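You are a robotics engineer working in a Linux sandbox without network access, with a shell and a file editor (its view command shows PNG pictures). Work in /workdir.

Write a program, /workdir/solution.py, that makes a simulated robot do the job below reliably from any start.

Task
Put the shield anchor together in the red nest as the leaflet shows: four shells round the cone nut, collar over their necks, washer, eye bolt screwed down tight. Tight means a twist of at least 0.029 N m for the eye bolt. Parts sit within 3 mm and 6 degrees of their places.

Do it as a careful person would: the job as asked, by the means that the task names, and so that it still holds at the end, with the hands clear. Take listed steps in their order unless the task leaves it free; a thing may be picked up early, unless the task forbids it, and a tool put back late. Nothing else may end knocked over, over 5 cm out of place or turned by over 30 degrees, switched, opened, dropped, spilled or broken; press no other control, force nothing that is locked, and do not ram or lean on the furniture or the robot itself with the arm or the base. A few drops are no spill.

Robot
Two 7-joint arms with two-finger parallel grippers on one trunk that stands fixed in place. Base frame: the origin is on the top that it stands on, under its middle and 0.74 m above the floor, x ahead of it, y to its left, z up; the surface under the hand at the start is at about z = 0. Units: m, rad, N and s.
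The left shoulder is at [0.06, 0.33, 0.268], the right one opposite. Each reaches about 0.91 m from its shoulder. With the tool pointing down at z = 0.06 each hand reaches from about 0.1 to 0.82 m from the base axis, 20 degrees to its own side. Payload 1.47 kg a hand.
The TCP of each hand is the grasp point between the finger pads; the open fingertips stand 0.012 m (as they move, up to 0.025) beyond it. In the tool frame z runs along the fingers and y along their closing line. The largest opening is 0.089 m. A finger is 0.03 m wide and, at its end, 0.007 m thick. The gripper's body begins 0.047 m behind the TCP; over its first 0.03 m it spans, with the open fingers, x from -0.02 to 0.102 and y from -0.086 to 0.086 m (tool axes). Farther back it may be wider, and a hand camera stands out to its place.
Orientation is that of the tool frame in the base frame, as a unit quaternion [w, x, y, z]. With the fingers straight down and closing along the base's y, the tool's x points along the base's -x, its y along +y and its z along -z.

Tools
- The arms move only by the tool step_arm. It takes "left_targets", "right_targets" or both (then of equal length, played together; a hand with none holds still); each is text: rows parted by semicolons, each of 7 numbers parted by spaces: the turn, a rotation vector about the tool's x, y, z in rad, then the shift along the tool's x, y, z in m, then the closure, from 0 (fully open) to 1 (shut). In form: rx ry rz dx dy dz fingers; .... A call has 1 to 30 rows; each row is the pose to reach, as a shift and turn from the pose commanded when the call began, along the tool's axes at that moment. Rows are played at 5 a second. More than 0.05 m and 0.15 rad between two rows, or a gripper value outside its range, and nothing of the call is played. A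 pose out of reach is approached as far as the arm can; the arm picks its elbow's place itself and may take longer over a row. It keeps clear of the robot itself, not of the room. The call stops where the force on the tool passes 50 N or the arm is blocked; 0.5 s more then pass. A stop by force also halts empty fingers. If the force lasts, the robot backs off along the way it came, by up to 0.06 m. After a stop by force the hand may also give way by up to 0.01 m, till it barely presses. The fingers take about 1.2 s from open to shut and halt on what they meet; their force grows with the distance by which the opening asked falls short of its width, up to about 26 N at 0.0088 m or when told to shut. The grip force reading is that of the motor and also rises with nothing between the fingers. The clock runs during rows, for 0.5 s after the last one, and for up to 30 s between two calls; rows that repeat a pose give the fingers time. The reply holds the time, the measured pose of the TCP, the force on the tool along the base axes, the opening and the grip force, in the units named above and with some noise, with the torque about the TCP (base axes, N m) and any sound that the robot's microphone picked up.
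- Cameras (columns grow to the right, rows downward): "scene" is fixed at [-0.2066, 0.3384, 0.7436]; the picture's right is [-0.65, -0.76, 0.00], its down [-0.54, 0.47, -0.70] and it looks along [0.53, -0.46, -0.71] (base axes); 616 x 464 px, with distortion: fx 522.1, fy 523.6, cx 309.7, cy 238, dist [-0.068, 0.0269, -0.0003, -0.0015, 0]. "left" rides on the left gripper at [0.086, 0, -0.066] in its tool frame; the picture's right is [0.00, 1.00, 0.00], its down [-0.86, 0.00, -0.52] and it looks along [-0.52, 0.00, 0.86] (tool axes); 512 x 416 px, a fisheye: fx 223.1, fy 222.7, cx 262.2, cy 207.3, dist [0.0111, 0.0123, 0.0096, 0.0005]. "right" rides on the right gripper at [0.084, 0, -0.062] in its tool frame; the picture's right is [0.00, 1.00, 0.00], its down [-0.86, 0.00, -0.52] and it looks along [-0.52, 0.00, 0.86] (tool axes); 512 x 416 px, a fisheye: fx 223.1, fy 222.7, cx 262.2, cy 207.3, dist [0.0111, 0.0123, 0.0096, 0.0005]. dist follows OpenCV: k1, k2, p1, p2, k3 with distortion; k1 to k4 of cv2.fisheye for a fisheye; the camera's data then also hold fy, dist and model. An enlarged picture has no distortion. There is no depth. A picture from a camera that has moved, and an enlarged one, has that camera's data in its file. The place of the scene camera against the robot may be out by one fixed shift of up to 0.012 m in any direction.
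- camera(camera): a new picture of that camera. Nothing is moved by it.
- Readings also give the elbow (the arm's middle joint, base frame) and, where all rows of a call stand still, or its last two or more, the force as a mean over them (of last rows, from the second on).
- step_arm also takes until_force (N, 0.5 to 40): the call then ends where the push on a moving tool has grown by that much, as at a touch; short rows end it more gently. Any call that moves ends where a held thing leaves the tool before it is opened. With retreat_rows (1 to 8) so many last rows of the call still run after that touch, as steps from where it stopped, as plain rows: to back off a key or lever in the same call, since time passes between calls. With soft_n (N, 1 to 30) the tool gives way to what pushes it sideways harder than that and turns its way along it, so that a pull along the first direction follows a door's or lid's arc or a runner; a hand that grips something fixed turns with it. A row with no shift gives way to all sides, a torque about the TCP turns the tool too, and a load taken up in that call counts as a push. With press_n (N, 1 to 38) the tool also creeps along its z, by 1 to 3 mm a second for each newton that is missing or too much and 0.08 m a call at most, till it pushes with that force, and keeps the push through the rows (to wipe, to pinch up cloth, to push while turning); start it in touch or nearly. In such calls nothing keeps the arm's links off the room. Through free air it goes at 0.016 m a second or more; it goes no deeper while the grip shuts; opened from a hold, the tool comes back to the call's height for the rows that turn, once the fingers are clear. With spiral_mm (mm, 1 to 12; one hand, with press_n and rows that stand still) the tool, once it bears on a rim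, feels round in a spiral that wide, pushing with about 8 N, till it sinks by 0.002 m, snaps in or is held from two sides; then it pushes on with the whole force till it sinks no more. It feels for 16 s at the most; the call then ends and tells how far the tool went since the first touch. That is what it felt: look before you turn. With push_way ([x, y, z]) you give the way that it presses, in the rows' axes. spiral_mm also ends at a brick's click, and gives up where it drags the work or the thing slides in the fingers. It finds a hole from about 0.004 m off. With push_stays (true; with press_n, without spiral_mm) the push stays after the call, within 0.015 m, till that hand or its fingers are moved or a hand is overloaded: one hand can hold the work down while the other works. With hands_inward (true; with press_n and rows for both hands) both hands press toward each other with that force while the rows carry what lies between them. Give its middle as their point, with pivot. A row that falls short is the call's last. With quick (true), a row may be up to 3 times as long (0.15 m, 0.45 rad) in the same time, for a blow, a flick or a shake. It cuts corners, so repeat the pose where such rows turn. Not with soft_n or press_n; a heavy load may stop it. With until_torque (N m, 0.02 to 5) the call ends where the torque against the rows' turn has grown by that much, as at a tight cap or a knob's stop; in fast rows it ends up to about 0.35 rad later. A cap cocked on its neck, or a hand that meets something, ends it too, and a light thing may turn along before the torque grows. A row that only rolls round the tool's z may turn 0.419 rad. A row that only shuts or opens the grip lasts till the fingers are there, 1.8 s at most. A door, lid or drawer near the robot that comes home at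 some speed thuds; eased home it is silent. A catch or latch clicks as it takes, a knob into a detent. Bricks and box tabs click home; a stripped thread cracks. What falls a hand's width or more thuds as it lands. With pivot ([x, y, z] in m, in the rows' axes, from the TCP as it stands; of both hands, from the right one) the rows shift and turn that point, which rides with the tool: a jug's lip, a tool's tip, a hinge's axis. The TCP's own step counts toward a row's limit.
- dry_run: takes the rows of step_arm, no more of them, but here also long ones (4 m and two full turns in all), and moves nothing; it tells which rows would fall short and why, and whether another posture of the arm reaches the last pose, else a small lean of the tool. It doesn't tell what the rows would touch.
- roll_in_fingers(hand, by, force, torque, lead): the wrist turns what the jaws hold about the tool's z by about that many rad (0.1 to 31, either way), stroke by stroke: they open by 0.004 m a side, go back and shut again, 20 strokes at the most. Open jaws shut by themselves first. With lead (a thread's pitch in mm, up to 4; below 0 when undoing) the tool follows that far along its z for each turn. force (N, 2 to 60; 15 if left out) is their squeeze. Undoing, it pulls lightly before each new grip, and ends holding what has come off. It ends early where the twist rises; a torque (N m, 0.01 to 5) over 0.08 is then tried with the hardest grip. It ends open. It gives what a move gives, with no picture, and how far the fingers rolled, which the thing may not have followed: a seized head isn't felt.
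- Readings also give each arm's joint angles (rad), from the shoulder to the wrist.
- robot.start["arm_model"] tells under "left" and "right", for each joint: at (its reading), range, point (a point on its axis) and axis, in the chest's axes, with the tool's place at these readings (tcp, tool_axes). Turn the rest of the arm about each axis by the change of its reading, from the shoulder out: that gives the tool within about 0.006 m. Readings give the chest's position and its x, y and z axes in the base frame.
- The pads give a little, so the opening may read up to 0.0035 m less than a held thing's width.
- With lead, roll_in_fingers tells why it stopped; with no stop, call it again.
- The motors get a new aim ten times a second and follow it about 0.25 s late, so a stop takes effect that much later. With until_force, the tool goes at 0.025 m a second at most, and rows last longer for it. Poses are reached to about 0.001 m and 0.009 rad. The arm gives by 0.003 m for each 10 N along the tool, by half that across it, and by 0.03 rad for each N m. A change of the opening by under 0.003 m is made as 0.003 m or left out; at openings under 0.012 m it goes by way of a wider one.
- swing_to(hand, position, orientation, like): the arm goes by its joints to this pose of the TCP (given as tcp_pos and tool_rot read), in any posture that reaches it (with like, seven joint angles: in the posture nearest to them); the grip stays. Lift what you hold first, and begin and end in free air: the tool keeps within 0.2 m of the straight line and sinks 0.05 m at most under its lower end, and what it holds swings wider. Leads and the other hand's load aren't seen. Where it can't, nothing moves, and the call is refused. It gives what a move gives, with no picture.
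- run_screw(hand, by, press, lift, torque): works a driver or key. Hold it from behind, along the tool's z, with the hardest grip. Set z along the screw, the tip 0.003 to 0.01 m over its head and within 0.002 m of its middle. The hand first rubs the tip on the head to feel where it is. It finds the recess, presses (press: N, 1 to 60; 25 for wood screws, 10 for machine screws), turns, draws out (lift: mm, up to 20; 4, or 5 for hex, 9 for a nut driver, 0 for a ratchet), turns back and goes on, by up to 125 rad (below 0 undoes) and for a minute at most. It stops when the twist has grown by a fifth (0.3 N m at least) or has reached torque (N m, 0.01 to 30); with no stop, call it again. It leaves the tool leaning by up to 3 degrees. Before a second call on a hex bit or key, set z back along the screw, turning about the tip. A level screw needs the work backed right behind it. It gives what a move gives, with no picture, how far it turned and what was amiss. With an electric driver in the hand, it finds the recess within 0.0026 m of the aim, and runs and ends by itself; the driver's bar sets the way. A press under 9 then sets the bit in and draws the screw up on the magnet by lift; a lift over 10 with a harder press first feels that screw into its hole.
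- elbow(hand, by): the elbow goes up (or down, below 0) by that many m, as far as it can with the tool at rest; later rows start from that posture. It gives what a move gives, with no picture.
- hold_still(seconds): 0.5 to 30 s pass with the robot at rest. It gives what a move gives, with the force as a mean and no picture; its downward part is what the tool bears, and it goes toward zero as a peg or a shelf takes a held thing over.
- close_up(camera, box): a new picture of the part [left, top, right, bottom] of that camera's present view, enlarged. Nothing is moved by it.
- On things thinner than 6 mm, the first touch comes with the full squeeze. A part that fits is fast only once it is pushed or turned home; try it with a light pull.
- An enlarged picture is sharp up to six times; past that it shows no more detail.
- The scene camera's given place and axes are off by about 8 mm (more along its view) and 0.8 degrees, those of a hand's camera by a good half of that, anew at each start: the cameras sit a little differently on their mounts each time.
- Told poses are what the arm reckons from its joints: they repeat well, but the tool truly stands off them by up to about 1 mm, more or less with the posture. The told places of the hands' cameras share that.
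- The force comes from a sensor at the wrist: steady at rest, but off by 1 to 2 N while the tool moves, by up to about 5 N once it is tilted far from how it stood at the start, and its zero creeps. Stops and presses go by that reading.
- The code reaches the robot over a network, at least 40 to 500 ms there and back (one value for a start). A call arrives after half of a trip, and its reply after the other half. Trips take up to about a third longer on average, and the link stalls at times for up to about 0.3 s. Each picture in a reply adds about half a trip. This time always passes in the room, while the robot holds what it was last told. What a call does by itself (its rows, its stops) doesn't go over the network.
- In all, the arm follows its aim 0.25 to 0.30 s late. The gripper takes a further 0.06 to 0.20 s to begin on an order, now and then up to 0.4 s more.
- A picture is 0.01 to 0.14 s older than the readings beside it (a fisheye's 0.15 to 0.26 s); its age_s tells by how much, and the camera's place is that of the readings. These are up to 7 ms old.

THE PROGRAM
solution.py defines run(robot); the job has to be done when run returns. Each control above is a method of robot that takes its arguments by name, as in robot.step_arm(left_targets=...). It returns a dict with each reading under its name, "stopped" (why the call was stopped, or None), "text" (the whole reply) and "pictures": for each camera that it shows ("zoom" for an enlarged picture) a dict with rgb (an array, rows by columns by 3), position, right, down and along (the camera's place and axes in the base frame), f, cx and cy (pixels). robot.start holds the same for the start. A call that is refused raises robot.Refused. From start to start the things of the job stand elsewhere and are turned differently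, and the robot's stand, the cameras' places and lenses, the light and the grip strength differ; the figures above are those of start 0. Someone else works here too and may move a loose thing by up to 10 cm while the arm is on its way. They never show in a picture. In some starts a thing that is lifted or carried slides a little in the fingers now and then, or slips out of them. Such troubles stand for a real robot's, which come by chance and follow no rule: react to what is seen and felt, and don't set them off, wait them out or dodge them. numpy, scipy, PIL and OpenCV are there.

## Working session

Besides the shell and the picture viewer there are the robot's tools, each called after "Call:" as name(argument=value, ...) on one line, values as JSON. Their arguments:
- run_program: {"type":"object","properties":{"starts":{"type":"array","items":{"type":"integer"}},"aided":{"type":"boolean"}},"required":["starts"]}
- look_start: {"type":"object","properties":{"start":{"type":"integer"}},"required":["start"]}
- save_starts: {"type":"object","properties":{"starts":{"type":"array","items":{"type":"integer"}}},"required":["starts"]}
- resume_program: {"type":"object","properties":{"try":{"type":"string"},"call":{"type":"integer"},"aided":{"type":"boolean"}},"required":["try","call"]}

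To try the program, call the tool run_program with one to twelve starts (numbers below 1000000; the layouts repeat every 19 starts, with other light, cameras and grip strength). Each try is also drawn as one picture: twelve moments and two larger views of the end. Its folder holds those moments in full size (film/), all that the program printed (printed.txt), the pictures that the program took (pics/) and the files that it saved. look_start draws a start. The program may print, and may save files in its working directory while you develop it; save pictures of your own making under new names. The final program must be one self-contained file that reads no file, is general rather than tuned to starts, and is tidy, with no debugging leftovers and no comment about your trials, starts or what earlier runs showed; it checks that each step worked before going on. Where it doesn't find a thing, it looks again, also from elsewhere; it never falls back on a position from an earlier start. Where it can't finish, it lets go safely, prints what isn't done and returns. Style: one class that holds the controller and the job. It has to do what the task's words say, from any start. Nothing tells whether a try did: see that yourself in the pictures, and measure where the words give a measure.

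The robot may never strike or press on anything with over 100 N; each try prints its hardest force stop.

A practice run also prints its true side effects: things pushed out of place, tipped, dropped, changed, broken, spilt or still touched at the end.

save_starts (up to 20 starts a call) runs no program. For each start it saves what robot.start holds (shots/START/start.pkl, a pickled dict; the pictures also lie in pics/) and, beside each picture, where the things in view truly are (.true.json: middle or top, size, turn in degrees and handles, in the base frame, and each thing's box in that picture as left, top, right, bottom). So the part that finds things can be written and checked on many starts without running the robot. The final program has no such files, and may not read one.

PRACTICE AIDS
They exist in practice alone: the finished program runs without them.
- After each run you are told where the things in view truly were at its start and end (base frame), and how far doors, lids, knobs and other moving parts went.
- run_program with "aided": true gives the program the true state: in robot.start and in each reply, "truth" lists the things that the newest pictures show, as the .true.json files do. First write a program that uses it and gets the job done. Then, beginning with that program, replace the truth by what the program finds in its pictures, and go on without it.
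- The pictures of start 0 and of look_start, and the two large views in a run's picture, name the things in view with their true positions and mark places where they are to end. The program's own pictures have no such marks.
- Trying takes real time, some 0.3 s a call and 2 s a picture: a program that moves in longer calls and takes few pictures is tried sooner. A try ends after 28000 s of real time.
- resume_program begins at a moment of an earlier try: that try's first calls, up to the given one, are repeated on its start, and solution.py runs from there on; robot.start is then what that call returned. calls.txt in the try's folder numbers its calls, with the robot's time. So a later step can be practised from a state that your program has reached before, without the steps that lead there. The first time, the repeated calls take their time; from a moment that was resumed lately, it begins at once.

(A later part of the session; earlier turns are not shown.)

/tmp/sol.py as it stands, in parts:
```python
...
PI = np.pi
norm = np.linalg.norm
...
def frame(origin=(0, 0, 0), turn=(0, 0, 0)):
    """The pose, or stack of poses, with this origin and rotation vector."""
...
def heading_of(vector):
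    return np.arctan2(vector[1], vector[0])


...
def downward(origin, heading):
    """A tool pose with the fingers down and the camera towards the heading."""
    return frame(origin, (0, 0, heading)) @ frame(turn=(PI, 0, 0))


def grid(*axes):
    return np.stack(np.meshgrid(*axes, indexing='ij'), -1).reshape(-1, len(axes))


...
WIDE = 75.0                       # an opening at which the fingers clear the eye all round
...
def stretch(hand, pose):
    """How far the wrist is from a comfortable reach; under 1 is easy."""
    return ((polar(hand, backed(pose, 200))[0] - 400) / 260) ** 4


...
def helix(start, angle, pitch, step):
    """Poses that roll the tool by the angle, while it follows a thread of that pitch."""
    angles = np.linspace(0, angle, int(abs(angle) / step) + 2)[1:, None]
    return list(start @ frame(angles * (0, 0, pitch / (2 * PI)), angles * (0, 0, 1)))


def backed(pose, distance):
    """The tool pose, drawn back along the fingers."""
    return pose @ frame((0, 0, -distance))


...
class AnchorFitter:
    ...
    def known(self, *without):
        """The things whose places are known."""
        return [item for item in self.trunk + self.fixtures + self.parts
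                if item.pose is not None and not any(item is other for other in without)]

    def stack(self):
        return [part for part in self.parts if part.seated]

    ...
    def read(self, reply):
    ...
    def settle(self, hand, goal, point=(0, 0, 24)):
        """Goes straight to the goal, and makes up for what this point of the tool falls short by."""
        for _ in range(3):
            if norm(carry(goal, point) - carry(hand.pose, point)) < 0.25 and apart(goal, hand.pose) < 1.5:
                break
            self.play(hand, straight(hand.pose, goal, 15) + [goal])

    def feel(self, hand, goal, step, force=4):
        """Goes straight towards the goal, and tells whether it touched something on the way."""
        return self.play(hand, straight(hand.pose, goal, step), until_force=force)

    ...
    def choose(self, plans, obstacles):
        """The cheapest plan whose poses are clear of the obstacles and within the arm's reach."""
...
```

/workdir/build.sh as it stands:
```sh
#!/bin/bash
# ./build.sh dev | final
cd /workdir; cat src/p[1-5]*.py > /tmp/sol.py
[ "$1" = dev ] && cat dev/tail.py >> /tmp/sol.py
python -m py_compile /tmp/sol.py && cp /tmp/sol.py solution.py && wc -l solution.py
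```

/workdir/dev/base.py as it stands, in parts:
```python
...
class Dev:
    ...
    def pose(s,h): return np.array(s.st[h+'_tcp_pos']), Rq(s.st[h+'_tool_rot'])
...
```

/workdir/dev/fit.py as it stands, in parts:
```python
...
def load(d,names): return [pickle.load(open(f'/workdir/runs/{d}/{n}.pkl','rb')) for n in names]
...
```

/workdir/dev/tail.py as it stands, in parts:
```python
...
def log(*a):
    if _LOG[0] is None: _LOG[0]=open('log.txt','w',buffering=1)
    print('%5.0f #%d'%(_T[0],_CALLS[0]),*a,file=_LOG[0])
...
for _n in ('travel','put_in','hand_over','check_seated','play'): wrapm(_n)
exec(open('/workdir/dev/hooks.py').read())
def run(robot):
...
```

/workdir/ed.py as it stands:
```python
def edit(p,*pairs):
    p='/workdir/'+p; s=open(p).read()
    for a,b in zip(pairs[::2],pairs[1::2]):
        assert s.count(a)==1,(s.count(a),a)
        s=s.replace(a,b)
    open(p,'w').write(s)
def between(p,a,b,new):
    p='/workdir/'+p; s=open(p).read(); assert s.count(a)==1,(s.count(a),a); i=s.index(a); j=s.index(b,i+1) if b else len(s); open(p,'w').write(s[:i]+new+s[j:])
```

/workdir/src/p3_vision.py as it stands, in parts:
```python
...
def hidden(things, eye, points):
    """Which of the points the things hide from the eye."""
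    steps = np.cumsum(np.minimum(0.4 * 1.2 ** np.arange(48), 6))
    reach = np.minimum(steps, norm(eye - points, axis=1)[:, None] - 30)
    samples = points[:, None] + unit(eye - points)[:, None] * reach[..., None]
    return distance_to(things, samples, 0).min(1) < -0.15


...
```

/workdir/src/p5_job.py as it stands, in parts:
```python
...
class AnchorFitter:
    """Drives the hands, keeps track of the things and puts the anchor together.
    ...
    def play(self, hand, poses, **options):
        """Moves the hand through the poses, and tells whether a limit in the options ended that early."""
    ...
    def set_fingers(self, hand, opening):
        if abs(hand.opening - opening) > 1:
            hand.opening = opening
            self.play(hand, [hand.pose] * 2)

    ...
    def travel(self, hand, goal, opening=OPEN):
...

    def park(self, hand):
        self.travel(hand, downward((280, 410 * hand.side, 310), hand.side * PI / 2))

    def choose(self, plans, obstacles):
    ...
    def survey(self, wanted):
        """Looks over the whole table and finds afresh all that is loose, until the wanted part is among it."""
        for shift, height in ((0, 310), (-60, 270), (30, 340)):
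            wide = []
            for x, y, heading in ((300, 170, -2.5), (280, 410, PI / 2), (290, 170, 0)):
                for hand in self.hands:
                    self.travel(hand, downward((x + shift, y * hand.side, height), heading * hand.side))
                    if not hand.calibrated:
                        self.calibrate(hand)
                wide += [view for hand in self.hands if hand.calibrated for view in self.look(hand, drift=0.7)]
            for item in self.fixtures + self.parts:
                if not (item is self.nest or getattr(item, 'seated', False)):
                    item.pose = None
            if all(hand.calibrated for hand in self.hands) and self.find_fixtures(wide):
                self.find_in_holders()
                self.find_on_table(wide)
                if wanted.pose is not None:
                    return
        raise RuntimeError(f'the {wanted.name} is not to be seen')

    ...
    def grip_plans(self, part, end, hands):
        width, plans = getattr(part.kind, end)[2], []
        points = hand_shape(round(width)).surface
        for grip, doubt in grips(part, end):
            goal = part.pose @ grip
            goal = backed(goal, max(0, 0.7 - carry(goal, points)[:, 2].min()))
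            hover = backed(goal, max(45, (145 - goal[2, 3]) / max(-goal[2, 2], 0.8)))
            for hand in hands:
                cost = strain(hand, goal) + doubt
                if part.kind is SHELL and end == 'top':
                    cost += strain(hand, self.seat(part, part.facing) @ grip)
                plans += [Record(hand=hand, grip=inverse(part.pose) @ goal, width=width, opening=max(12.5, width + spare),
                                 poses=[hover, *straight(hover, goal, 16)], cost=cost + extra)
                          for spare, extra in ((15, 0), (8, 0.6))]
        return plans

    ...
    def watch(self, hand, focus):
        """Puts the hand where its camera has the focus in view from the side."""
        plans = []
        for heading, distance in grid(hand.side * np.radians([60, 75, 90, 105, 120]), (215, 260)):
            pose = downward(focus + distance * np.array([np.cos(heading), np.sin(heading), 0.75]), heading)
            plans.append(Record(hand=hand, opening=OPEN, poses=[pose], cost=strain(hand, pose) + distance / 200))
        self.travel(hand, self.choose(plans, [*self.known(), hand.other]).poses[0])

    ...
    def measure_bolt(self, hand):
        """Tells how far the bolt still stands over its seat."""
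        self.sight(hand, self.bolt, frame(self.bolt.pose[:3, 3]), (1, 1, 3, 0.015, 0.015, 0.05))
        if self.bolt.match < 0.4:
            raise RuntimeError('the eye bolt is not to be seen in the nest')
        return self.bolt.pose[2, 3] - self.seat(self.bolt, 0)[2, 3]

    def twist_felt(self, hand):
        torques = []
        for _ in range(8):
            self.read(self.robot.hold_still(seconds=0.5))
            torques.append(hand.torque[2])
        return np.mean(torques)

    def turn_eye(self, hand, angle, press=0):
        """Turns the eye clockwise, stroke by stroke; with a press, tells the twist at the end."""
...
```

```bash
cd /workdir && grep -n "INSTALL washer" -A 60 runs/020_start18/log.txt | cut -c1-200; head -40 runs/020_start18/log.txt | cut -c1-200
```

```text
100:  389 #271 INSTALL washer
101-  399 #274    dry: left hand would fall short: row 9, 10, 11, 12 (row 9: the arm would meet the other arm; short by 0.069 m and 0.175 rad; another posture of the arm reaches the last pose)
102-  399 #275    dry: left hand would fall short: row 13, 14, 15, 16 (row 13: the arm would meet the other arm; short by 0.019 m and 0.035 rad; another posture of the arm reaches the last pose
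103-  399 #276   plan right cost 1.56 gap 6.3 open 45 polar [128.   76.4  46.1 -27.7   9.3  17.9]
104-  408 #280   locate washer [  90.4 -204.3   22.7] tilt(-0.4 -0.5 +1) hd-68 m0.95/112 [28]
105-  408 #281   plan right cost 1.36 gap 6.6 open 45 polar [129.6  76.4  46.1 -24.5   8.1  17.7]
106-  419 #287 TROUBLE in locate : the washer is not where it was [29]
107-  421 #288 survey for washer
108-  458 #309    search BOLT [ -36.1 -148.    17.6] tilt(-72.6 17.3 +0) hd163 m0.71/417 M1.21 [30]
109-  458 #309    leaflet [ 344.7 -119.     0. ] tilt(-0.0 0.1 +1) hd2 m0.00/0
110-  458 #309    nest [165.7  -6.7   0. ] tilt(0.2 -0.0 +1) hd-0 m0.65/440
111-  458 #309    bolt holder [ 113.  -162.3   -0.3] tilt(-0.0 0.0 +1) hd-71 m0.86/387
112-  458 #309    shell holder [271.5 193.7  -0.3] tilt(-0.0 -0.0 +1) hd157 m0.83/164
113-  458 #309    cone nut [164.5  -6.7  12.2] tilt(0.6 -0.7 +1) hd0 m0.67/6
114-  458 #309    shell 1 [164.7  -6.6  18.2] tilt(-0.2 0.1 +1) hd-1 m0.92/190
115-  458 #309    shell 2 [164.2  -7.   18.1] tilt(0.5 -0.2 +1) hd179 m0.82/114
116-  458 #309    shell 3 [164.3  -7.1  18.1] tilt(-0.0 0.1 +1) hd88 m0.82/124
117-  458 #309    shell 4 [163.6  -6.6  17.7] tilt(0.2 0.2 +1) hd-88 m0.98/168
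118-  458 #309    collar [164.5  -7.2  99.8] tilt(0.0 -0.1 +1) hd14 m0.85/415
119-  458 #309    washer [  89.8 -206.1   22.7] tilt(0.1 0.1 +1) hd-71 m0.00/0
120-  458 #309    eye bolt [ -36.1 -148.    17.6] tilt(-72.6 17.3 +0) hd163 m0.00/0
121-  480 #312    dry: left hand would fall short: row 9, 10, 11, 12 (row 9: the arm would meet the other arm; short by 0.073 m and 0.175 rad; another posture of the arm reaches the last pose)
122-  480 #313    dry: left hand would fall short: row 13, 14, 15, 16 (row 13: the arm would meet the other arm; short by 0.027 m and 0.052 rad; another posture of the arm reaches the last pose
123-  480 #314   plan right cost 1.56 gap 6.3 open 45 polar [128.   76.4  46.1 -27.7   9.3  17.9]
124-  489 #317   locate washer [  90.9 -204.1   22.8] tilt(-0.3 -0.7 +1) hd-71 m0.96/113 [31]
125-  489 #318   plan right cost 1.33 gap 6.6 open 45 polar [129.9  76.2  46.1 -26.9   8.9  17.2]
126-  500 #324 TROUBLE in locate : the washer is not where it was [32]
127-  502 #325 survey for washer
128-  539 #346    leaflet [ 344.7 -119.1   -0.1] tilt(-0.0 0.0 +1) hd2 m0.00/0
129-  539 #346    nest [165.7  -7.    0.2] tilt(0.4 -0.1 +1) hd-0 m0.67/440
130-  539 #346    bolt holder [ 113.  -162.5   -0.2] tilt(-0.1 0.0 +1) hd-71 m0.86/387
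131-  539 #346    shell holder [271.6 193.6  -0.3] tilt(0.0 0.0 +1) hd157 m0.83/164
132-  539 #346    cone nut [164.5  -6.7  12.2] tilt(0.6 -0.7 +1) hd0 m0.67/6
133-  539 #346    shell 1 [164.7  -6.6  18.2] tilt(-0.2 0.1 +1) hd-1 m0.92/190
134-  539 #346    shell 2 [164.2  -7.   18.1] tilt(0.5 -0.2 +1) hd179 m0.82/114
135-  539 #346    shell 3 [164.3  -7.1  18.1] tilt(-0.0 0.1 +1) hd88 m0.82/124
136-  539 #346    shell 4 [163.6  -6.6  17.7] tilt(0.2 0.2 +1) hd-88 m0.98/168
137-  539 #346    collar [164.5  -7.2  99.8] tilt(0.0 -0.1 +1) hd14 m0.85/415
138-  539 #346    washer [  89.8 -206.3   22.8] tilt(0.0 0.1 +1) hd-71 m0.00/0
139-  539 #346    eye bolt None
140-  559 #349    dry: left hand would fall short: row 9, 10, 11, 12 (row 9: the arm would meet the other arm; short by 0.073 m and 0.175 rad; another posture of the arm reaches the last pose)
141-  559 #350    dry: left hand would fall short: row 13, 14, 15, 16 (row 13: the arm would meet the other arm; short by 0.022 m and 0.052 rad; another posture of the arm reaches the last pose
142-  559 #351   plan right cost 1.56 gap 6.3 open 45 polar [127.8  76.3  46.1 -27.7   9.3  17.9]
143-  567 #354   locate washer [  90.5 -204.4   22.7] tilt(-0.2 -0.5 +1) hd-74 m0.98/112 [33]
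144-  567 #355   plan right cost 1.37 gap 6.4 open 45 polar [129.5  76.2  46.1 -30.   10.   16.9]
145-  578 #361 TROUBLE in locate : the washer is not where it was [34]
146-  580 #362 survey for washer
147-  617 #383    leaflet [ 344.6 -119.1   -0.3] tilt(-0.1 0.0 +1) hd2 m0.00/0
148-  617 #383    nest [165.6  -6.7   0.5] tilt(0.4 -0.0 +1) hd-0 m0.67/440
149-  617 #383    bolt holder [ 113.  -162.2   -0.3] tilt(-0.1 -0.0 +1) hd-71 m0.84/387
150-  617 #383    shell holder [271.5 193.7  -0.2] tilt(-0.1 -0.1 +1) hd157 m0.83/164
151-  617 #383    cone nut [164.5  -6.7  12.2] tilt(0.6 -0.7 +1) hd0 m0.67/6
152-  617 #383    shell 1 [164.7  -6.6  18.2] tilt(-0.2 0.1 +1) hd-1 m0.92/190
153-  617 #383    shell 2 [164.2  -7.   18.1] tilt(0.5 -0.2 +1) hd179 m0.82/114
154-  617 #383    shell 3 [164.3  -7.1  18.1] tilt(-0.0 0.1 +1) hd88 m0.82/124
155-  617 #383    shell 4 [163.6  -6.6  17.7] tilt(0.2 0.2 +1) hd-88 m0.98/168
156-  617 #383    collar [164.5  -7.2  99.8] tilt(0.0 -0.1 +1) hd14 m0.85/415
157-  617 #383    washer [  89.7 -206.1   22.7] tilt(0.0 0.1 +1) hd-71 m0.00/0
158-  617 #383    eye bolt None
159-  637 #386    dry: left hand would fall short: row 9, 10, 11, 12 (row 9: the arm would meet the other arm; short by 0.074 m and 0.175 rad; another posture of the arm reaches the last pose)
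160-  637 #387    dry: left hand would fall short: row 13, 14, 15, 16 (row 13: the arm would meet the other arm; short by 0.027 m and 0.052 rad; another posture of the arm reaches the last pose
    2 #2 INSTALL cone nut
    2 #2 survey for cone nut
    4 #6   cal left 0.91 [-1.7 -4.1  2.4 -0.2  0.1 -0.2]
    7 #10   cal right 0.95 [ 0.2 -1.7 -7.2  0.1 -0.3 -0.3]
   32 #30    search BOLT [ -34.9 -148.    17.6] tilt(-72.6 17.3 +0) hd163 m0.65/417 M1.16 [1]
   32 #30    search NUT [ -44.6 -138.6   13.6] tilt(51.7 -37.5 +0) hd-38 m0.40/324 M0.70 
   32 #30    search COLLAR [ -34.7 -149.1   12.9] tilt(-36.9 53.1 +0) hd127 m0.39/310 M0.96 
   32 #32    search NUT [ 177.6 -310.5    0.2] tilt(-0.1 0.1 +1) hd2 m0.85/331 M1.61 [2]
   32 #32    search COLLAR [ 177.1 -310.5   12.2] tilt(-0.0 0.1 -1) hd-3 m0.34/307 M0.79 
   32 #34    search COLLAR [ 244.5 -192.2    0.1] tilt(0.0 0.0 +1) hd1 m0.83/336 M1.70 [3]
   32 #34    leaflet [ 344.7 -119.1   -0.1] tilt(-0.0 -0.0 +1) hd2 m0.00/0
   32 #34    nest [165.5  -6.8  -0.2] tilt(-0.0 0.0 +1) hd-0 m0.78/524
   32 #34    bolt holder [ 113.  -162.3   -0.2] tilt(-0.1 -0.0 +1) hd-71 m0.86/387
   32 #34    shell holder [272.2 193.4  -0.3] tilt(0.0 -0.0 +1) hd157 m0.86/328
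   32 #34    cone nut [ 177.6 -310.5    0.2] tilt(-0.1 0.1 +1) hd2 m0.00/0
   32 #34    shell 1 [325.  205.3  13.7] tilt(-0.1 0.1 +1) hd157 m0.00/0
   32 #34    shell 2 [299.8 146.6  13.7] tilt(-0.1 -0.1 +1) hd156 m0.00/0
   32 #34    shell 3 [262.3 232.4  13.7] tilt(-0.0 -0.1 +1) hd157 m0.00/0
   32 #34    shell 4 [237.6 173.3  13.8] tilt(-0.1 0.2 +1) hd157 m0.00/0
   32 #34    collar [ 244.5 -192.2    0.1] tilt(0.0 0.0 +1) hd1 m0.00/0
   32 #34    washer [  89.8 -206.1   22.8] tilt(0.0 0.1 +1) hd-71 m0.00/0
   32 #34    eye bolt [ -34.9 -148.    17.6] tilt(-72.6 17.3 +0) hd163 m0.00/0
   64 #37   plan right cost 1.02 gap 30.0 open 34 polar [119.9   9.4  53.9  -7.2   2.4  19.8]
   70 #39   locate cone nut [ 179.4 -308.     0.3] tilt(0.2 0.1 +1) hd3 m0.88/163 [4]
   70 #40   plan right cost 0.83 gap 30.0 open 34 polar [122.3  10.4  54.   -7.7   2.6  20.1]
   79 #46   locate cone nut [ 178.7 -307.9    0.3] tilt(0.5 -0.1 +1) hd2 m0.80/87 [5]
   88 #53   took cone nut top right w19.1
   88 #54   plan right cost 0.38 gap 30.0 open 0 polar [340.2  71.8  65.9 -71.8  19.1   6.3]
   92 #56   plan left cost 1.56 gap 30.0 open 89 polar [260.8 -35.3 221.2  95.3   0.   -0. ]
   95 #59   sight cone nut [163.4  -7.9  58.7] tilt(1.4 0.3 +1) hd0 m0.76/199 nest [166.2  -5.9  -0.6] tilt(-0.0 0.0 +1) hd-0 m0.83/454 slid [-1.5 -0.7  0.2 -0.2  1.6 -0.1] [6]
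   95 #59       tops
  103 #63   release right [166.4  -5.5  12. ] tilt(0.0 0.0 +1) hd0 m0.76/199 F [-1.  -1.   5.5]
  106 #67   sight cone nut [165.7  -6.7  11.2] tilt(0.6 0.6 +1) hd0 m0.95/155 nest [166.2  -6.6  -1. ] tilt(0.0 0.1 +1) hd-0 m0.83/407  [7]
  106 #67       tops
  106 #67 INSTALL shell 1
  114 #70   plan left cost 0.40 gap 30.0 open 20 polar [283.9 -25.2 121.4  91.7  -0.1  -0.1]
  117 #73   locate shell 1 [325.  204.1  13.9] tilt(-0.5 0.4 +1) hd159 m0.78/274 [8]
  117 #74   plan left cost 0.27 gap 30.0 open 20 polar [283.5 -25.5 121.4  94.6  -0.2  -0.7]
  124 #81   locate shell 1 [324.3 203.7  13.9] tilt(-0.4 0.3 +1) hd158 m0.83/220 [9]
  134 #88   took shell 1 top left w4.7
```

```bash
cd /workdir && cat st.py; python st.py 020_start0 12; cp v/a.png v/b.png; python st.py 020_start18 28 29; grep -n "shell 2 \|shell holder\|shell 1 \[" runs/020_start0/log.txt | head
```

```text
import sys,cv2,glob,numpy as np
# st.py run idx... : stack debug pictures into v/a.png
d=glob.glob('/workdir/runs/%s*'%sys.argv[1])[0]; tiles=[]
for k in sys.argv[2:]:
    im=cv2.imread(glob.glob('%s/dbg/%03d_*'%(d,int(k)))[0])
    tiles+=[im[r:r+512,c:c+512] for r in range(0,im.shape[0],512) for c in range(0,im.shape[1],512) if im[r:r+512,c:c+512].max()>30]
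sys.path.insert(0,'/workdir'); from mont import montage
montage(tiles,'/workdir/v/a.png',min(len(tiles),4 if len(tiles)>6 or len(tiles)==4 else 3),(480,480))
12:   35 #34    shell holder [231.1 147.3  -0.4] tilt(0.0 -0.1 +1) hd153 m0.83/351
14:   35 #34    shell 1 [285.1 155.9  13.7] tilt(-0.2 -0.1 +1) hd152 m0.00/0
15:   35 #34    shell 2 [255.7  98.9  13.6] tilt(-0.1 -0.1 +1) hd153 m0.00/0
37:  131 #73   locate shell 1 [284.1 155.1  13.6] tilt(-0.3 0.2 +1) hd154 m0.72/264 [8]
39:  139 #81   locate shell 1 [283.9 155.1  13.6] tilt(-0.4 -0.2 +1) hd154 m0.84/147 [9]
43:  160 #96   sight shell 1 [276.6  -9.5  61.7] tilt(-0.0 0.2 +1) hd2 m0.85/284 nest [263.7  -5.6  -0.4] tilt(0.0 0.0 +1) hd-0 m0.78/501 slid [-1.6 -3.2  0.9 -0.1  0.1  1.8] [10]
46:  177 #109   sight shell 1 [263.1  -5.3  18.2] tilt(0.2 -0.5 +1) hd-3 m0.86/387 nest [263.5  -5.7  -0.6] tilt(0.0 -0.0 +1) hd-0 m0.81/461  [11]
50:  198 #117 TROUBLE in locate : the shell 2 is not where it was [12]
61:  198 #117 TROUBLE in install : the shell 2 could not be put in 
```

View /workdir/v/b.png

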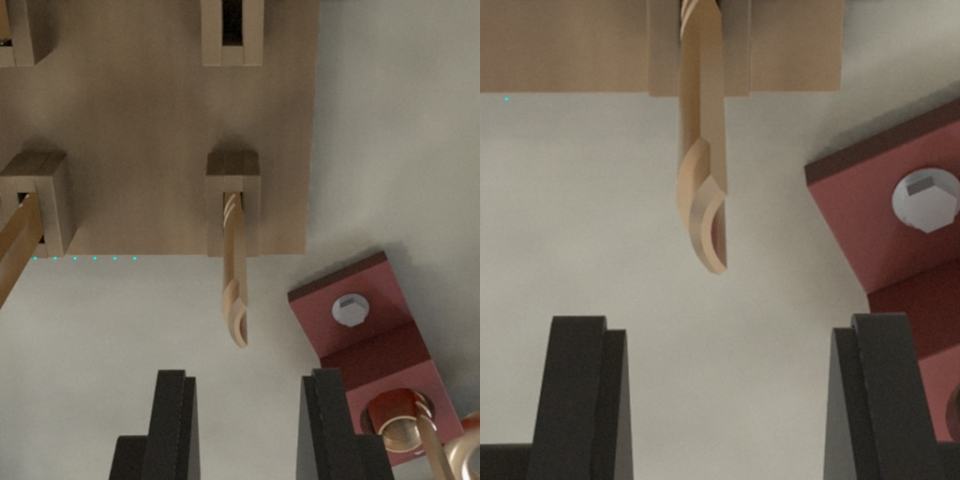

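View /workdir/v/a.png

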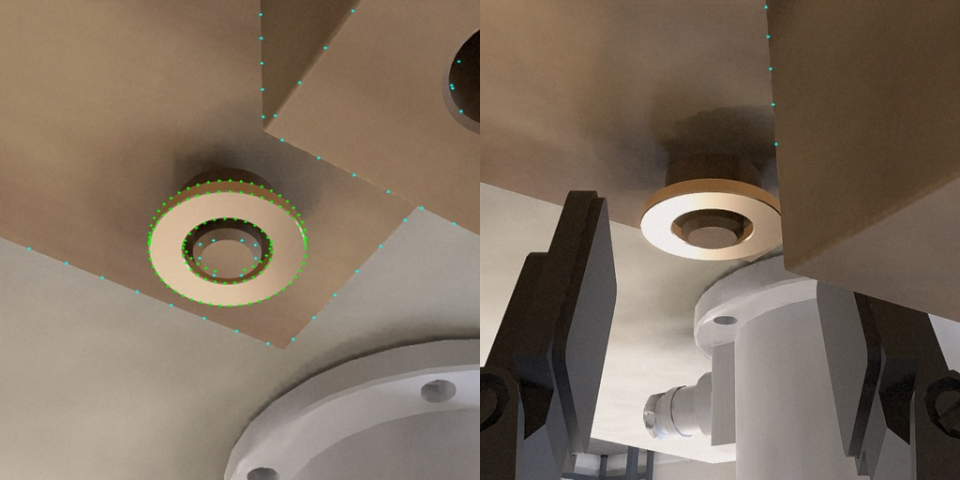

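View /workdir/runs/020_start18/film.png

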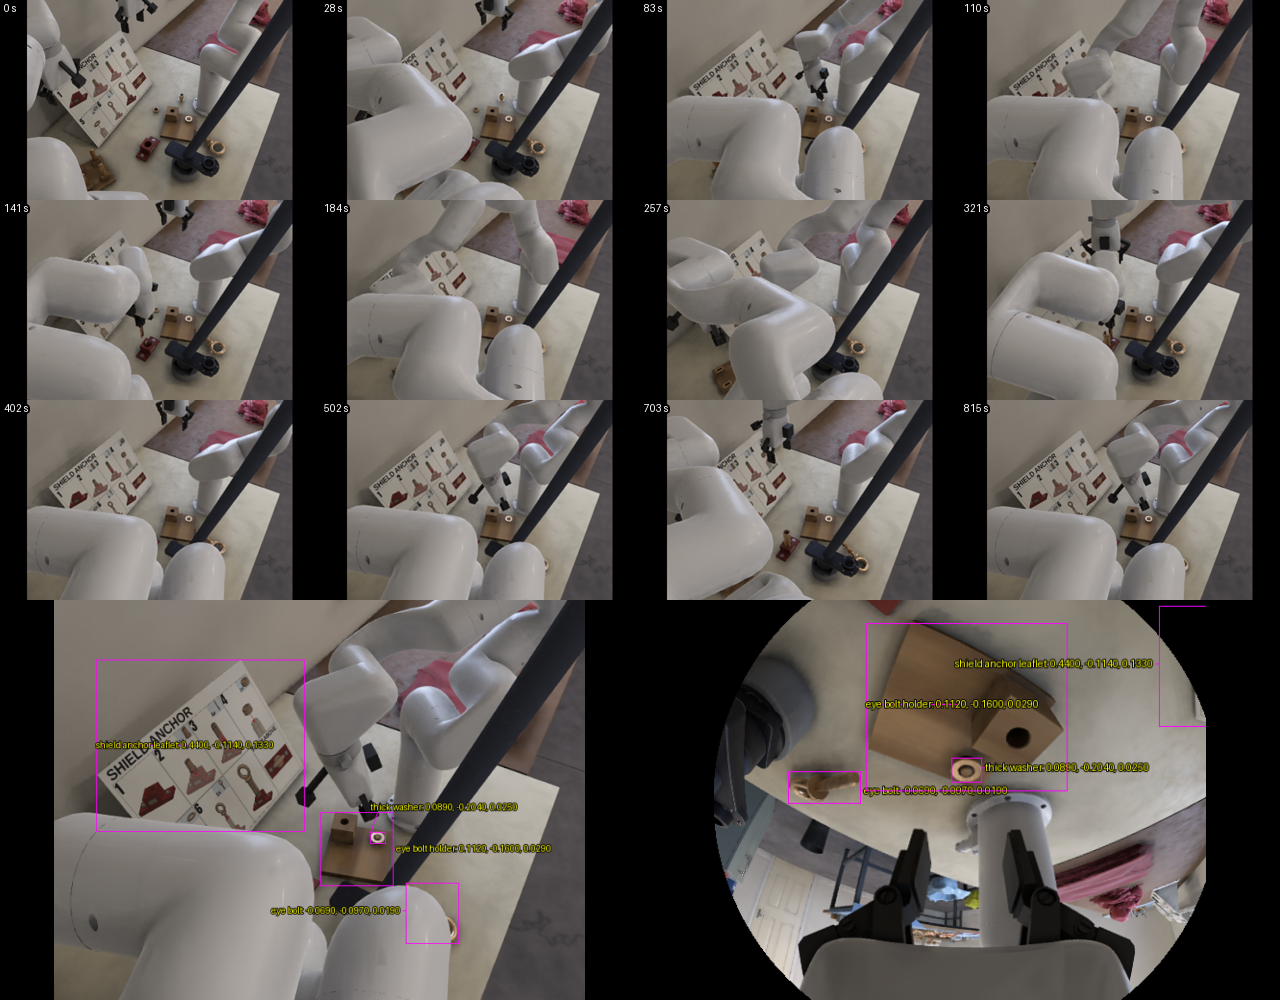

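```bash
cd /workdir && python - <<'E'
from ed import *
edit('src/p3_vision.py',"norm(eye - points, axis=1)[:, None] - 30)","norm(eye - points, axis=1)[:, None] - 55)")
edit('src/p5_job.py',"""        for shift, height in ((0, 310), (-60, 270), (30, 340)):
            wide = []
""","""        for shift, height in ((0, 310), (-60, 270), (30, 340)):
            wide = []
            self.park(*self.hands)
""",
"""    def park(self, hand):
        self.travel(hand, downward((280, 410 * hand.side, 310), hand.side * PI / 2))
""","""    def park(self, *hands):
        for hand in hands:
            self.travel(hand, downward((280, 410 * hand.side, 310), hand.side * PI / 2))
""",
"""        for hand in hands:
            self.park(hand)
        for _ in range(4):""","""        self.park(*hands)
        for _ in range(4):""")
E
cat > dev/hooks.py <<'E'
def restore(robot,run,seated=8):
    st=pickle.load(open('/workdir/runs/%s/state.pkl'%run,'rb'))
    s0=robot.start; pics={h:st[h+'lens'] for h in('left','right')}
    robot.start=dict(s0,pictures=pics); a=AnchorFitter(robot)
    for t in a.fixtures+a.parts: t.pose=st[t.name]
    for t in a.parts[:seated]: t.seated=True
    for h in a.hands: h.mount,h.told_mount,h.calibrated,h.opening=st[h.name],st[h.name+'told'],True,h.width
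    return a
def truth(robot,cam='scene'):
    r=robot.camera(camera=cam); log('  TRUTH',[(t['name'][-6:],t['centre'][2],t['yaw']) for t in r['truth'] if t['name'] in('shield shell','cone nut','eye bolt','thick washer','shield collar')])
def main(robot):
    a=restore(robot,'020_start2'); h=a.hands[0]; h.opening=WIDE
    a.watch(h.other,np.r_[a.nest.pose[:2,3],110]); T=lambda:truth(robot,'right'); T()
    for k in range(4):
        a.turn_eye(h,PI/3); T()
    a.measure_bolt(h)
    for press in (2,6,10,15,25):
        a.turn_eye(h,0.6,press=press); T(); log('pose',h.pose[:3,3])
    a.measure_bolt(h)
    a.set_fingers(h,0)
    for k in range(8):
        a.play(h,[h.pose]*(5 if k==0 else 1)+helix(h.pose,-0.04,0,0.02),press_n=25,push_stays=True); log('undo',a.twist_felt(h),h.force); T()
    a.set_fingers(h,WIDE)
E
./build.sh dev; sed -n 387,425p runs/020_start2/calls.txt | tr '\n' ';'
```

```text
1318 solution.py
387 635.2 s close_up;388 639.1 s step_arm;389 640.2 s step_arm;390 641.4 s step_arm;391 642.5 s step_arm;392 644.9 s step_arm;393 647.6 s step_arm;394 649.8 s step_arm;395 652.1 s step_arm;396 653.3 s step_arm;397 654.4 s step_arm;398 655.5 s step_arm;399 658.1 s step_arm;400 661.6 s step_arm;401 663.8 s step_arm;402 666.1 s step_arm;403 667.2 s step_arm;404 668.3 s step_arm;405 669.5 s step_arm;406 671.8 s step_arm;407 675.1 s step_arm;408 677.2 s step_arm;409 679.5 s step_arm;410 680.7 s step_arm;411 681.8 s step_arm;412 682.9 s step_arm;413 685.1 s step_arm;414 688.4 s step_arm;415 690.3 s step_arm;416 692.7 s step_arm;417 694.0 s step_arm;418 695.1 s step_arm;419 696.2 s step_arm;420 698.4 s step_arm;421 699.9 s step_arm;422 702.0 s step_arm;423 702.2 s close_up;424 702.6 s close_up;425 702.9 s close_up;
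```

Call:
resume_program(try="020_start2", call=497, aided=true)

```text
start 2: the program ran to its end; ended at 1142 s after 243 calls; force stops 0; side effects: none; picture: runs/021_start2/film.png
truly, at the start (base frame, m): cone nut middle [0.393, 0.089, 0.018], turned -50.0 degrees; shield shell middle [0.269, 0.251, 0.06], turned -166.0 degrees; shield shell middle [0.284, 0.189, 0.06], turned -166.0 degrees; shield shell middle [0.334, 0.268, 0.06], turned -166.0 degrees; shield shell middle [0.35, 0.206, 0.06], turned -166.0 degrees; shield collar middle [0.22, -0.043, 0.006], turned -31.0 degrees; thick washer middle [0.358, -0.139, 0.025], turned -83.0 degrees; eye bolt middle [0.421, -0.2, 0.017], turned -73.0 degrees; shield anchor leaflet middle [0.618, -0.03, 0.133], turned -91.0 degrees; eye bolt holder middle [0.39, -0.101, 0.029], turned -83.0 degrees; shell holder middle [0.309, 0.228, 0.019], turned -76.0 degrees
truly, at the end (base frame, m): cone nut middle [0.315, 0.045, 0.03], turned -16.0 degrees; shield shell middle [0.32, 0.053, 0.063], turned 61.0 degrees; shield shell middle [0.311, 0.036, 0.063], turned -114.0 degrees; shield shell middle [0.323, 0.041, 0.063], turned -28.0 degrees; shield shell middle [0.307, 0.049, 0.063], turned 152.0 degrees; shield collar middle [0.315, 0.045, 0.105], turned 35.0 degrees; thick washer middle [0.315, 0.044, 0.112], turned -129.0 degrees; eye bolt middle [0.315, 0.045, 0.107], turned -49.0 degrees; eye bolt holder middle [0.39, -0.101, 0.029], turned -83.0 degrees; shell holder middle [0.309, 0.228, 0.019], turned -76.0 degrees; shield anchor leaflet middle [0.618, -0.03, 0.133], turned -91.0 degrees
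t=1142 real=1500 cpu=12
```

```bash
cd /workdir; cat runs/021_start2/log.txt | grep -v tops | cut -c1-230 | sed "s/np.float64//g; s/' shell'/S/g"
```

```text
    0 #1   plan right cost 1.40 gap 30.0 open 89 polar [409.9  27.5 271.2 -87.5  -0.    0. ]
  837 #3   TRUTH [('ne nut', 0.03, 8.0), (S, 0.063, 85.0), (S, 0.063, -92.0), (S, 0.063, -4.0), (S, 0.063, 176.0), ('collar', 0.105, 59.0), ('washer', 0.113, -106.0), ('e bolt', 0.107, -15.0)]
  847 #10   turned 60 () {} twist 0 F [-0.2 -1.   0. ]
  847 #11   TRUTH [('ne nut', 0.03, -42.0), (S, 0.063, 35.0), (S, 0.063, -142.0), (S, 0.063, -54.0), (S, 0.063, 125.0), ('collar', 0.105, 9.0), ('washer', 0.112, -156.0), ('e bolt', 0.107, -75.0)]
  858 #18   turned 60 () {} twist 0 F [-0.3 -0.9  0.1]
  858 #19   TRUTH [('ne nut', 0.03, -102.0), (S, 0.063, -25.0), (S, 0.063, 159.0), (S, 0.063, -114.0), (S, 0.063, 66.0), ('collar', 0.105, -51.0), ('washer', 0.112, 145.0), ('e bolt', 0.107, -136.0)]
  869 #25   turned 60 () {} twist 0 F [-0.1 -0.9 -0.2]
  869 #26   TRUTH [('ne nut', 0.03, -161.0), (S, 0.063, -84.0), (S, 0.063, 99.0), (S, 0.063, -173.0), (S, 0.063, 6.0), ('collar', 0.105, -110.0), ('washer', 0.112, 85.0), ('e bolt', 0.107, 165.0)]
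  879 #33   turned 60 () {} twist 0 F [-0.2 -1.2 -0.1]
  879 #34   TRUTH [('ne nut', 0.03, 139.0), (S, 0.063, -144.0), (S, 0.063, 39.0), (S, 0.063, 127.0), (S, 0.063, -54.0), ('collar', 0.105, -170.0), ('washer', 0.112, 25.0), ('e bolt', 0.107, 105.0)]
  879 #38   sight eye bolt [315.5  45.3 116.2] tilt(0.3 -0.4 +1) hd104 m0.78/334 nest [315.9  45.1   0.3] tilt(-0.0 0.1 +1) hd0 m0.89/558  [1]
  879 #38   GAP 1.37 shell headings [(-2.9), (-0.9), (-4.5), (-0.4)]
  915 #61   turned 34 () {'press': 2} twist -0.00875 F [-0.4 -1.1 -0.1]
  915 #62   TRUTH [('ne nut', 0.03, 104.0), (S, 0.063, -179.0), (S, 0.063, 4.0), (S, 0.063, 92.0), (S, 0.063, -89.0), ('collar', 0.105, 155.0), ('washer', 0.112, -10.0), ('e bolt', 0.107, 70.0)]
  915 #62 pose [314.8  45.  174.3]
  946 #85   turned 34 () {'press': 6} twist -0.0025000000000000005 F [-0.4 -1.1 -0.2]
  946 #86   TRUTH [('ne nut', 0.03, 73.0), (S, 0.063, 150.0), (S, 0.063, -27.0), (S, 0.063, 61.0), (S, 0.063, -120.0), ('collar', 0.105, 124.0), ('washer', 0.112, -41.0), ('e bolt', 0.107, 36.0)]
  946 #86 pose [315.6  45.  172.2]
  978 #109   turned 34 () {'press': 10} twist 0.0012499999999999994 F [-0.2 -0.9 -0.3]
  978 #110   TRUTH [('ne nut', 0.03, 40.0), (S, 0.063, 117.0), (S, 0.063, -59.0), (S, 0.063, 28.0), (S, 0.063, -152.0), ('collar', 0.105, 91.0), ('washer', 0.112, -74.0), ('e bolt', 0.107, 1.0)]
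  978 #110 pose [315.9  45.2 168.5]
 1008 #132   turned 34 () {'press': 15} twist 0.00875 F [-0.2 -0.9  0. ]
 1008 #133   TRUTH [('ne nut', 0.03, 9.0), (S, 0.063, 86.0), (S, 0.063, -91.0), (S, 0.063, -4.0), (S, 0.063, 176.0), ('collar', 0.105, 59.0), ('washer', 0.112, -105.0), ('e bolt', 0.107, -33.0)]
 1008 #133 pose [315.6  45.1 165.6]
 1038 #156   turned 34 () {'press': 25} twist 0.02375 F [-0.2 -0.9 -0.2]
 1038 #157   TRUTH [('ne nut', 0.03, -26.0), (S, 0.063, 51.0), (S, 0.063, -125.0), (S, 0.063, -38.0), (S, 0.063, 142.0), ('collar', 0.105, 25.0), ('washer', 0.112, -139.0), ('e bolt', 0.107, -69.0)]
 1038 #157 pose [315.6  46.1 146.5]
 1038 #161   sight eye bolt [316.1  45.8 116.2] tilt(-0.2 0.3 +1) hd-68 m0.78/281 nest [316.1  45.7   0.4] tilt(-0.0 0.1 +1) hd0 m0.78/546  [2]
 1038 #161   GAP 1.33 shell headings [(-3.0), (-0.7), (-4.5), (-1.0)]
 1058 #171 undo -0.00375 [-6.3  2.7 25.7]
 1058 #172   TRUTH [('ne nut', 0.03, -24.0), (S, 0.063, 53.0), (S, 0.063, -123.0), (S, 0.063, -36.0), (S, 0.064, 144.0), ('collar', 0.105, 27.0), ('washer', 0.113, -137.0), ('e bolt', 0.107, -65.0)]
 1070 #181 undo -0.0012500000000000002 [-5.6  3.2 25.6]
 1070 #182   TRUTH [('ne nut', 0.03, -22.0), (S, 0.063, 55.0), (S, 0.063, -121.0), (S, 0.063, -35.0), (S, 0.063, 145.0), ('collar', 0.105, 29.0), ('washer', 0.113, -136.0), ('e bolt', 0.107, -63.0)]
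 1082 #191 undo -0.005 [-5.   2.7 23.6]
 1082 #192   TRUTH [('ne nut', 0.03, -21.0), (S, 0.063, 56.0), (S, 0.063, -119.0), (S, 0.063, -33.0), (S, 0.063, 147.0), ('collar', 0.105, 30.0), ('washer', 0.113, -134.0), ('e bolt', 0.107, -61.0)]
 1093 #201 undo 0.0075 [-5.6  2.1 25.3]
 1093 #202   TRUTH [('ne nut', 0.03, -20.0), (S, 0.063, 57.0), (S, 0.063, -118.0), (S, 0.063, -32.0), (S, 0.063, 148.0), ('collar', 0.105, 32.0), ('washer', 0.113, -133.0), ('e bolt', 0.107, -59.0)]
 1105 #211 undo 0.005 [-4.8  2.3 23.5]
 1105 #212   TRUTH [('ne nut', 0.03, -19.0), (S, 0.063, 58.0), (S, 0.063, -117.0), (S, 0.063, -31.0), (S, 0.063, 149.0), ('collar', 0.105, 33.0), ('washer', 0.113, -132.0), ('e bolt', 0.107, -56.0)]
 1116 #221 undo 0.0125 [-5.5  2.4 25.5]
 1116 #222   TRUTH [('ne nut', 0.03, -18.0), (S, 0.063, 59.0), (S, 0.063, -116.0), (S, 0.063, -30.0), (S, 0.063, 150.0), ('collar', 0.105, 34.0), ('washer', 0.113, -131.0), ('e bolt', 0.107, -54.0)]
 1128 #231 undo 0.0024999999999999996 [-5.6  2.  23.8]
 1128 #232   TRUTH [('ne nut', 0.03, -17.0), (S, 0.063, 60.0), (S, 0.063, -115.0), (S, 0.063, -29.0), (S, 0.063, 151.0), ('collar', 0.105, 35.0), ('washer', 0.113, -130.0), ('e bolt', 0.107, -52.0)]
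 1139 #241 undo 0.0125 [-6.5  3.1 26.3]
 1139 #242   TRUTH [('ne nut', 0.03, -16.0), (S, 0.063, 61.0), (S, 0.063, -114.0), (S, 0.063, -28.0), (S, 0.064, 152.0), ('collar', 0.105, 35.0), ('washer', 0.113, -129.0), ('e bolt', 0.107, -49.0)]
```

```bash
cd /workdir && grep -n "GAP\|turned\|sight eye" runs/020_start5/log.txt | cut -c1-150 | sed "s/np.float64//g"; python - <<'E'
s=open('/workdir/dev/hooks.py').read(); s=s[:s.index('def main')]
open('/workdir/dev/common.py','w').write(s)
open('/workdir/dev/hooks.py','w').write('''exec(open('/workdir/dev/common.py').read())
def main(robot):
    a=restore(robot,'020_start2'); h,o=a.hands; h.opening=WIDE
    a.set_fingers(h,0)
    plans=[]
    for hd,z,pitch in grid(np.radians([70,90,105,120,135]),(70,80,90),(PI/2,1.45)):
        pose=frame(np.r_[a.nest.pose[:2,3],z],(0,0,hd))@frame(turn=(0,-pitch,0))@downward((0,0,0),0)@frame((0,0,-12))
        plans.append(Record(hand=o,opening=45,poses=[backed(pose,90),backed(pose,45),pose],cost=stretch(o,pose)))
    plan=a.choose(plans,[*a.known(*a.stack()),h])
    a.travel(o,plan.poses[0],45); a.settle(o,plan.poses[0]); a.feel(o,plan.poses[-1],5); a.settle(o,plan.poses[-1]); a.set_fingers(o,0)
    log('held',o.width,o.force,h.force); T=lambda:truth(robot,'right'); T()
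    def rd():
        v=[]
        for k in range(5): a.read(robot.hold_still(seconds=0.5)); v.append((h.torque[2],o.torque[2]))
        return np.round(1000*np.array(v).T)
    log('zero',rd().mean(1))
    for k in range(24):
        a.play(h,helix(h.pose,np.radians(2 if k<14 else 4),0,0.02)); first=h.torque[2]; v=rd()
        log('step',k,'hd %.1f'%np.degrees(heading_of(h.pose[:,0])),'first %.0f'%(1000*first),v[0],v.mean(1),h.force); T()
        if abs(v[0].mean())>350: break
    a.set_fingers(h,30); log('zero',rd().mean(1)); T(); a.set_fingers(o,45); T()
''')
E
./build.sh dev
```

```text
154:  703 #428   sight eye bolt [315.9  -6.2 216.4] tilt(-0.3 -0.3 +1) hd30 m0.80/363 nest [313.8  -5.6   0.3] tilt(0.0 -0.1 +1) hd0 m0.77/628 slid [-
159:  720 #437   sight eye bolt [313.7  -5.4 127.6] tilt(-0.4 -0.2 +1) hd31 m0.80/361 nest [313.9  -5.3   0.4] tilt(0.1 -0.1 +1) hd0 m0.81/706  [43]
162:  738 #445   sight eye bolt [316.1  -4.7 127.6] tilt(0.0 -0.1 +1) hd31 m0.78/355 nest [316.3  -4.3   0.1] tilt(0.0 -0.2 +1) hd-0 m0.82/715  [44]
164:  738 #445   GAP 12.93 shell headings [(0.6), (-5.7), (-0.9), (1.4)]
165:  746 #450   sight eye bolt [316.1  -5.  127.4] tilt(0.6 0.1 +1) hd31 m0.81/318 nest [316.4  -4.4   0.1] tilt(0.0 -0.3 +1) hd-0 m0.84/676  [45]
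167:  746 #450   GAP 12.85 shell headings [(-0.0), (-5.4), (-0.9), (1.4)]
168:  810 #483   turned 720 () {} twist 0 F [-0.6 -0.4  0.4]
169:  810 #487   sight eye bolt [316.4  -4.9 123.4] tilt(0.8 0.3 +1) hd31 m0.83/320 nest [316.4  -4.5   0.2] tilt(0.0 -0.3 +1) hd-0 m0.82/675  [46]
171:  810 #487   GAP 8.78 shell headings [(-0.6), (-5.1), (-1.5), (1.4)]
172:  874 #519   turned 720 () {} twist 0 F [-0.5 -0.5  0.4]
173:  874 #523   sight eye bolt [316.2  -5.  119.3] tilt(0.6 0.1 +1) hd32 m0.77/323 nest [316.2  -4.4   0.2] tilt(-0.0 -0.3 +1) hd-0 m0.82/677  [47]
175:  874 #523   GAP 4.67 shell headings [(-2.0), (-5.3), (-1.3), (1.4)]
176:  941 #557   turned 715 () {} twist 0 F [-0.5 -0.4  0.5]
177:  941 #561   sight eye bolt [316.5  -5.1 115.4] tilt(0.3 -0.1 +1) hd37 m0.81/329 nest [316.3  -4.6   0. ] tilt(-0.0 -0.4 +1) hd-0 m0.83/654  [48]
179:  941 #561   GAP 0.88 shell headings [(-0.2), (-5.0), (-0.4), (1.4)]
1318 solution.py
```

Call:
resume_program(try="020_start2", call=497, aided=true)

```text
start 2: the program ran to its end; ended at 1058 s after 195 calls; force stops 0; side effects: none; picture: runs/022_start2/film.png
truly, at the start (base frame, m): cone nut middle [0.393, 0.089, 0.018], turned -50.0 degrees; shield shell middle [0.269, 0.251, 0.06], turned -166.0 degrees; shield shell middle [0.284, 0.189, 0.06], turned -166.0 degrees; shield shell middle [0.334, 0.268, 0.06], turned -166.0 degrees; shield shell middle [0.35, 0.206, 0.06], turned -166.0 degrees; shield collar middle [0.22, -0.043, 0.006], turned -31.0 degrees; thick washer middle [0.358, -0.139, 0.025], turned -83.0 degrees; eye bolt middle [0.421, -0.2, 0.017], turned -73.0 degrees; shield anchor leaflet middle [0.618, -0.03, 0.133], turned -91.0 degrees; eye bolt holder middle [0.39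, -0.101, 0.029], turned -83.0 degrees; shell holder middle [0.309, 0.228, 0.019], turned -76.0 degrees
truly, at the end (base frame, m): shield shell middle [0.323, 0.05, 0.063], turned 34.0 degrees; shield shell middle [0.308, 0.039, 0.063], turned -143.0 degrees; shield shell middle [0.321, 0.037, 0.063], turned -55.0 degrees; shield collar middle [0.315, 0.045, 0.105], turned 9.0 degrees; thick washer middle [0.315, 0.044, 0.112], turned -156.0 degrees; eye bolt middle [0.315, 0.045, 0.107], turned -82.0 degrees; eye bolt holder middle [0.39, -0.101, 0.029], turned -83.0 degrees; shell holder middle [0.309, 0.228, 0.019], turned -76.0 degrees; shield anchor leaflet middle [0.618, -0.03, 0.133], turned -91.0 degrees
t=1058 real=2184 cpu=3
```

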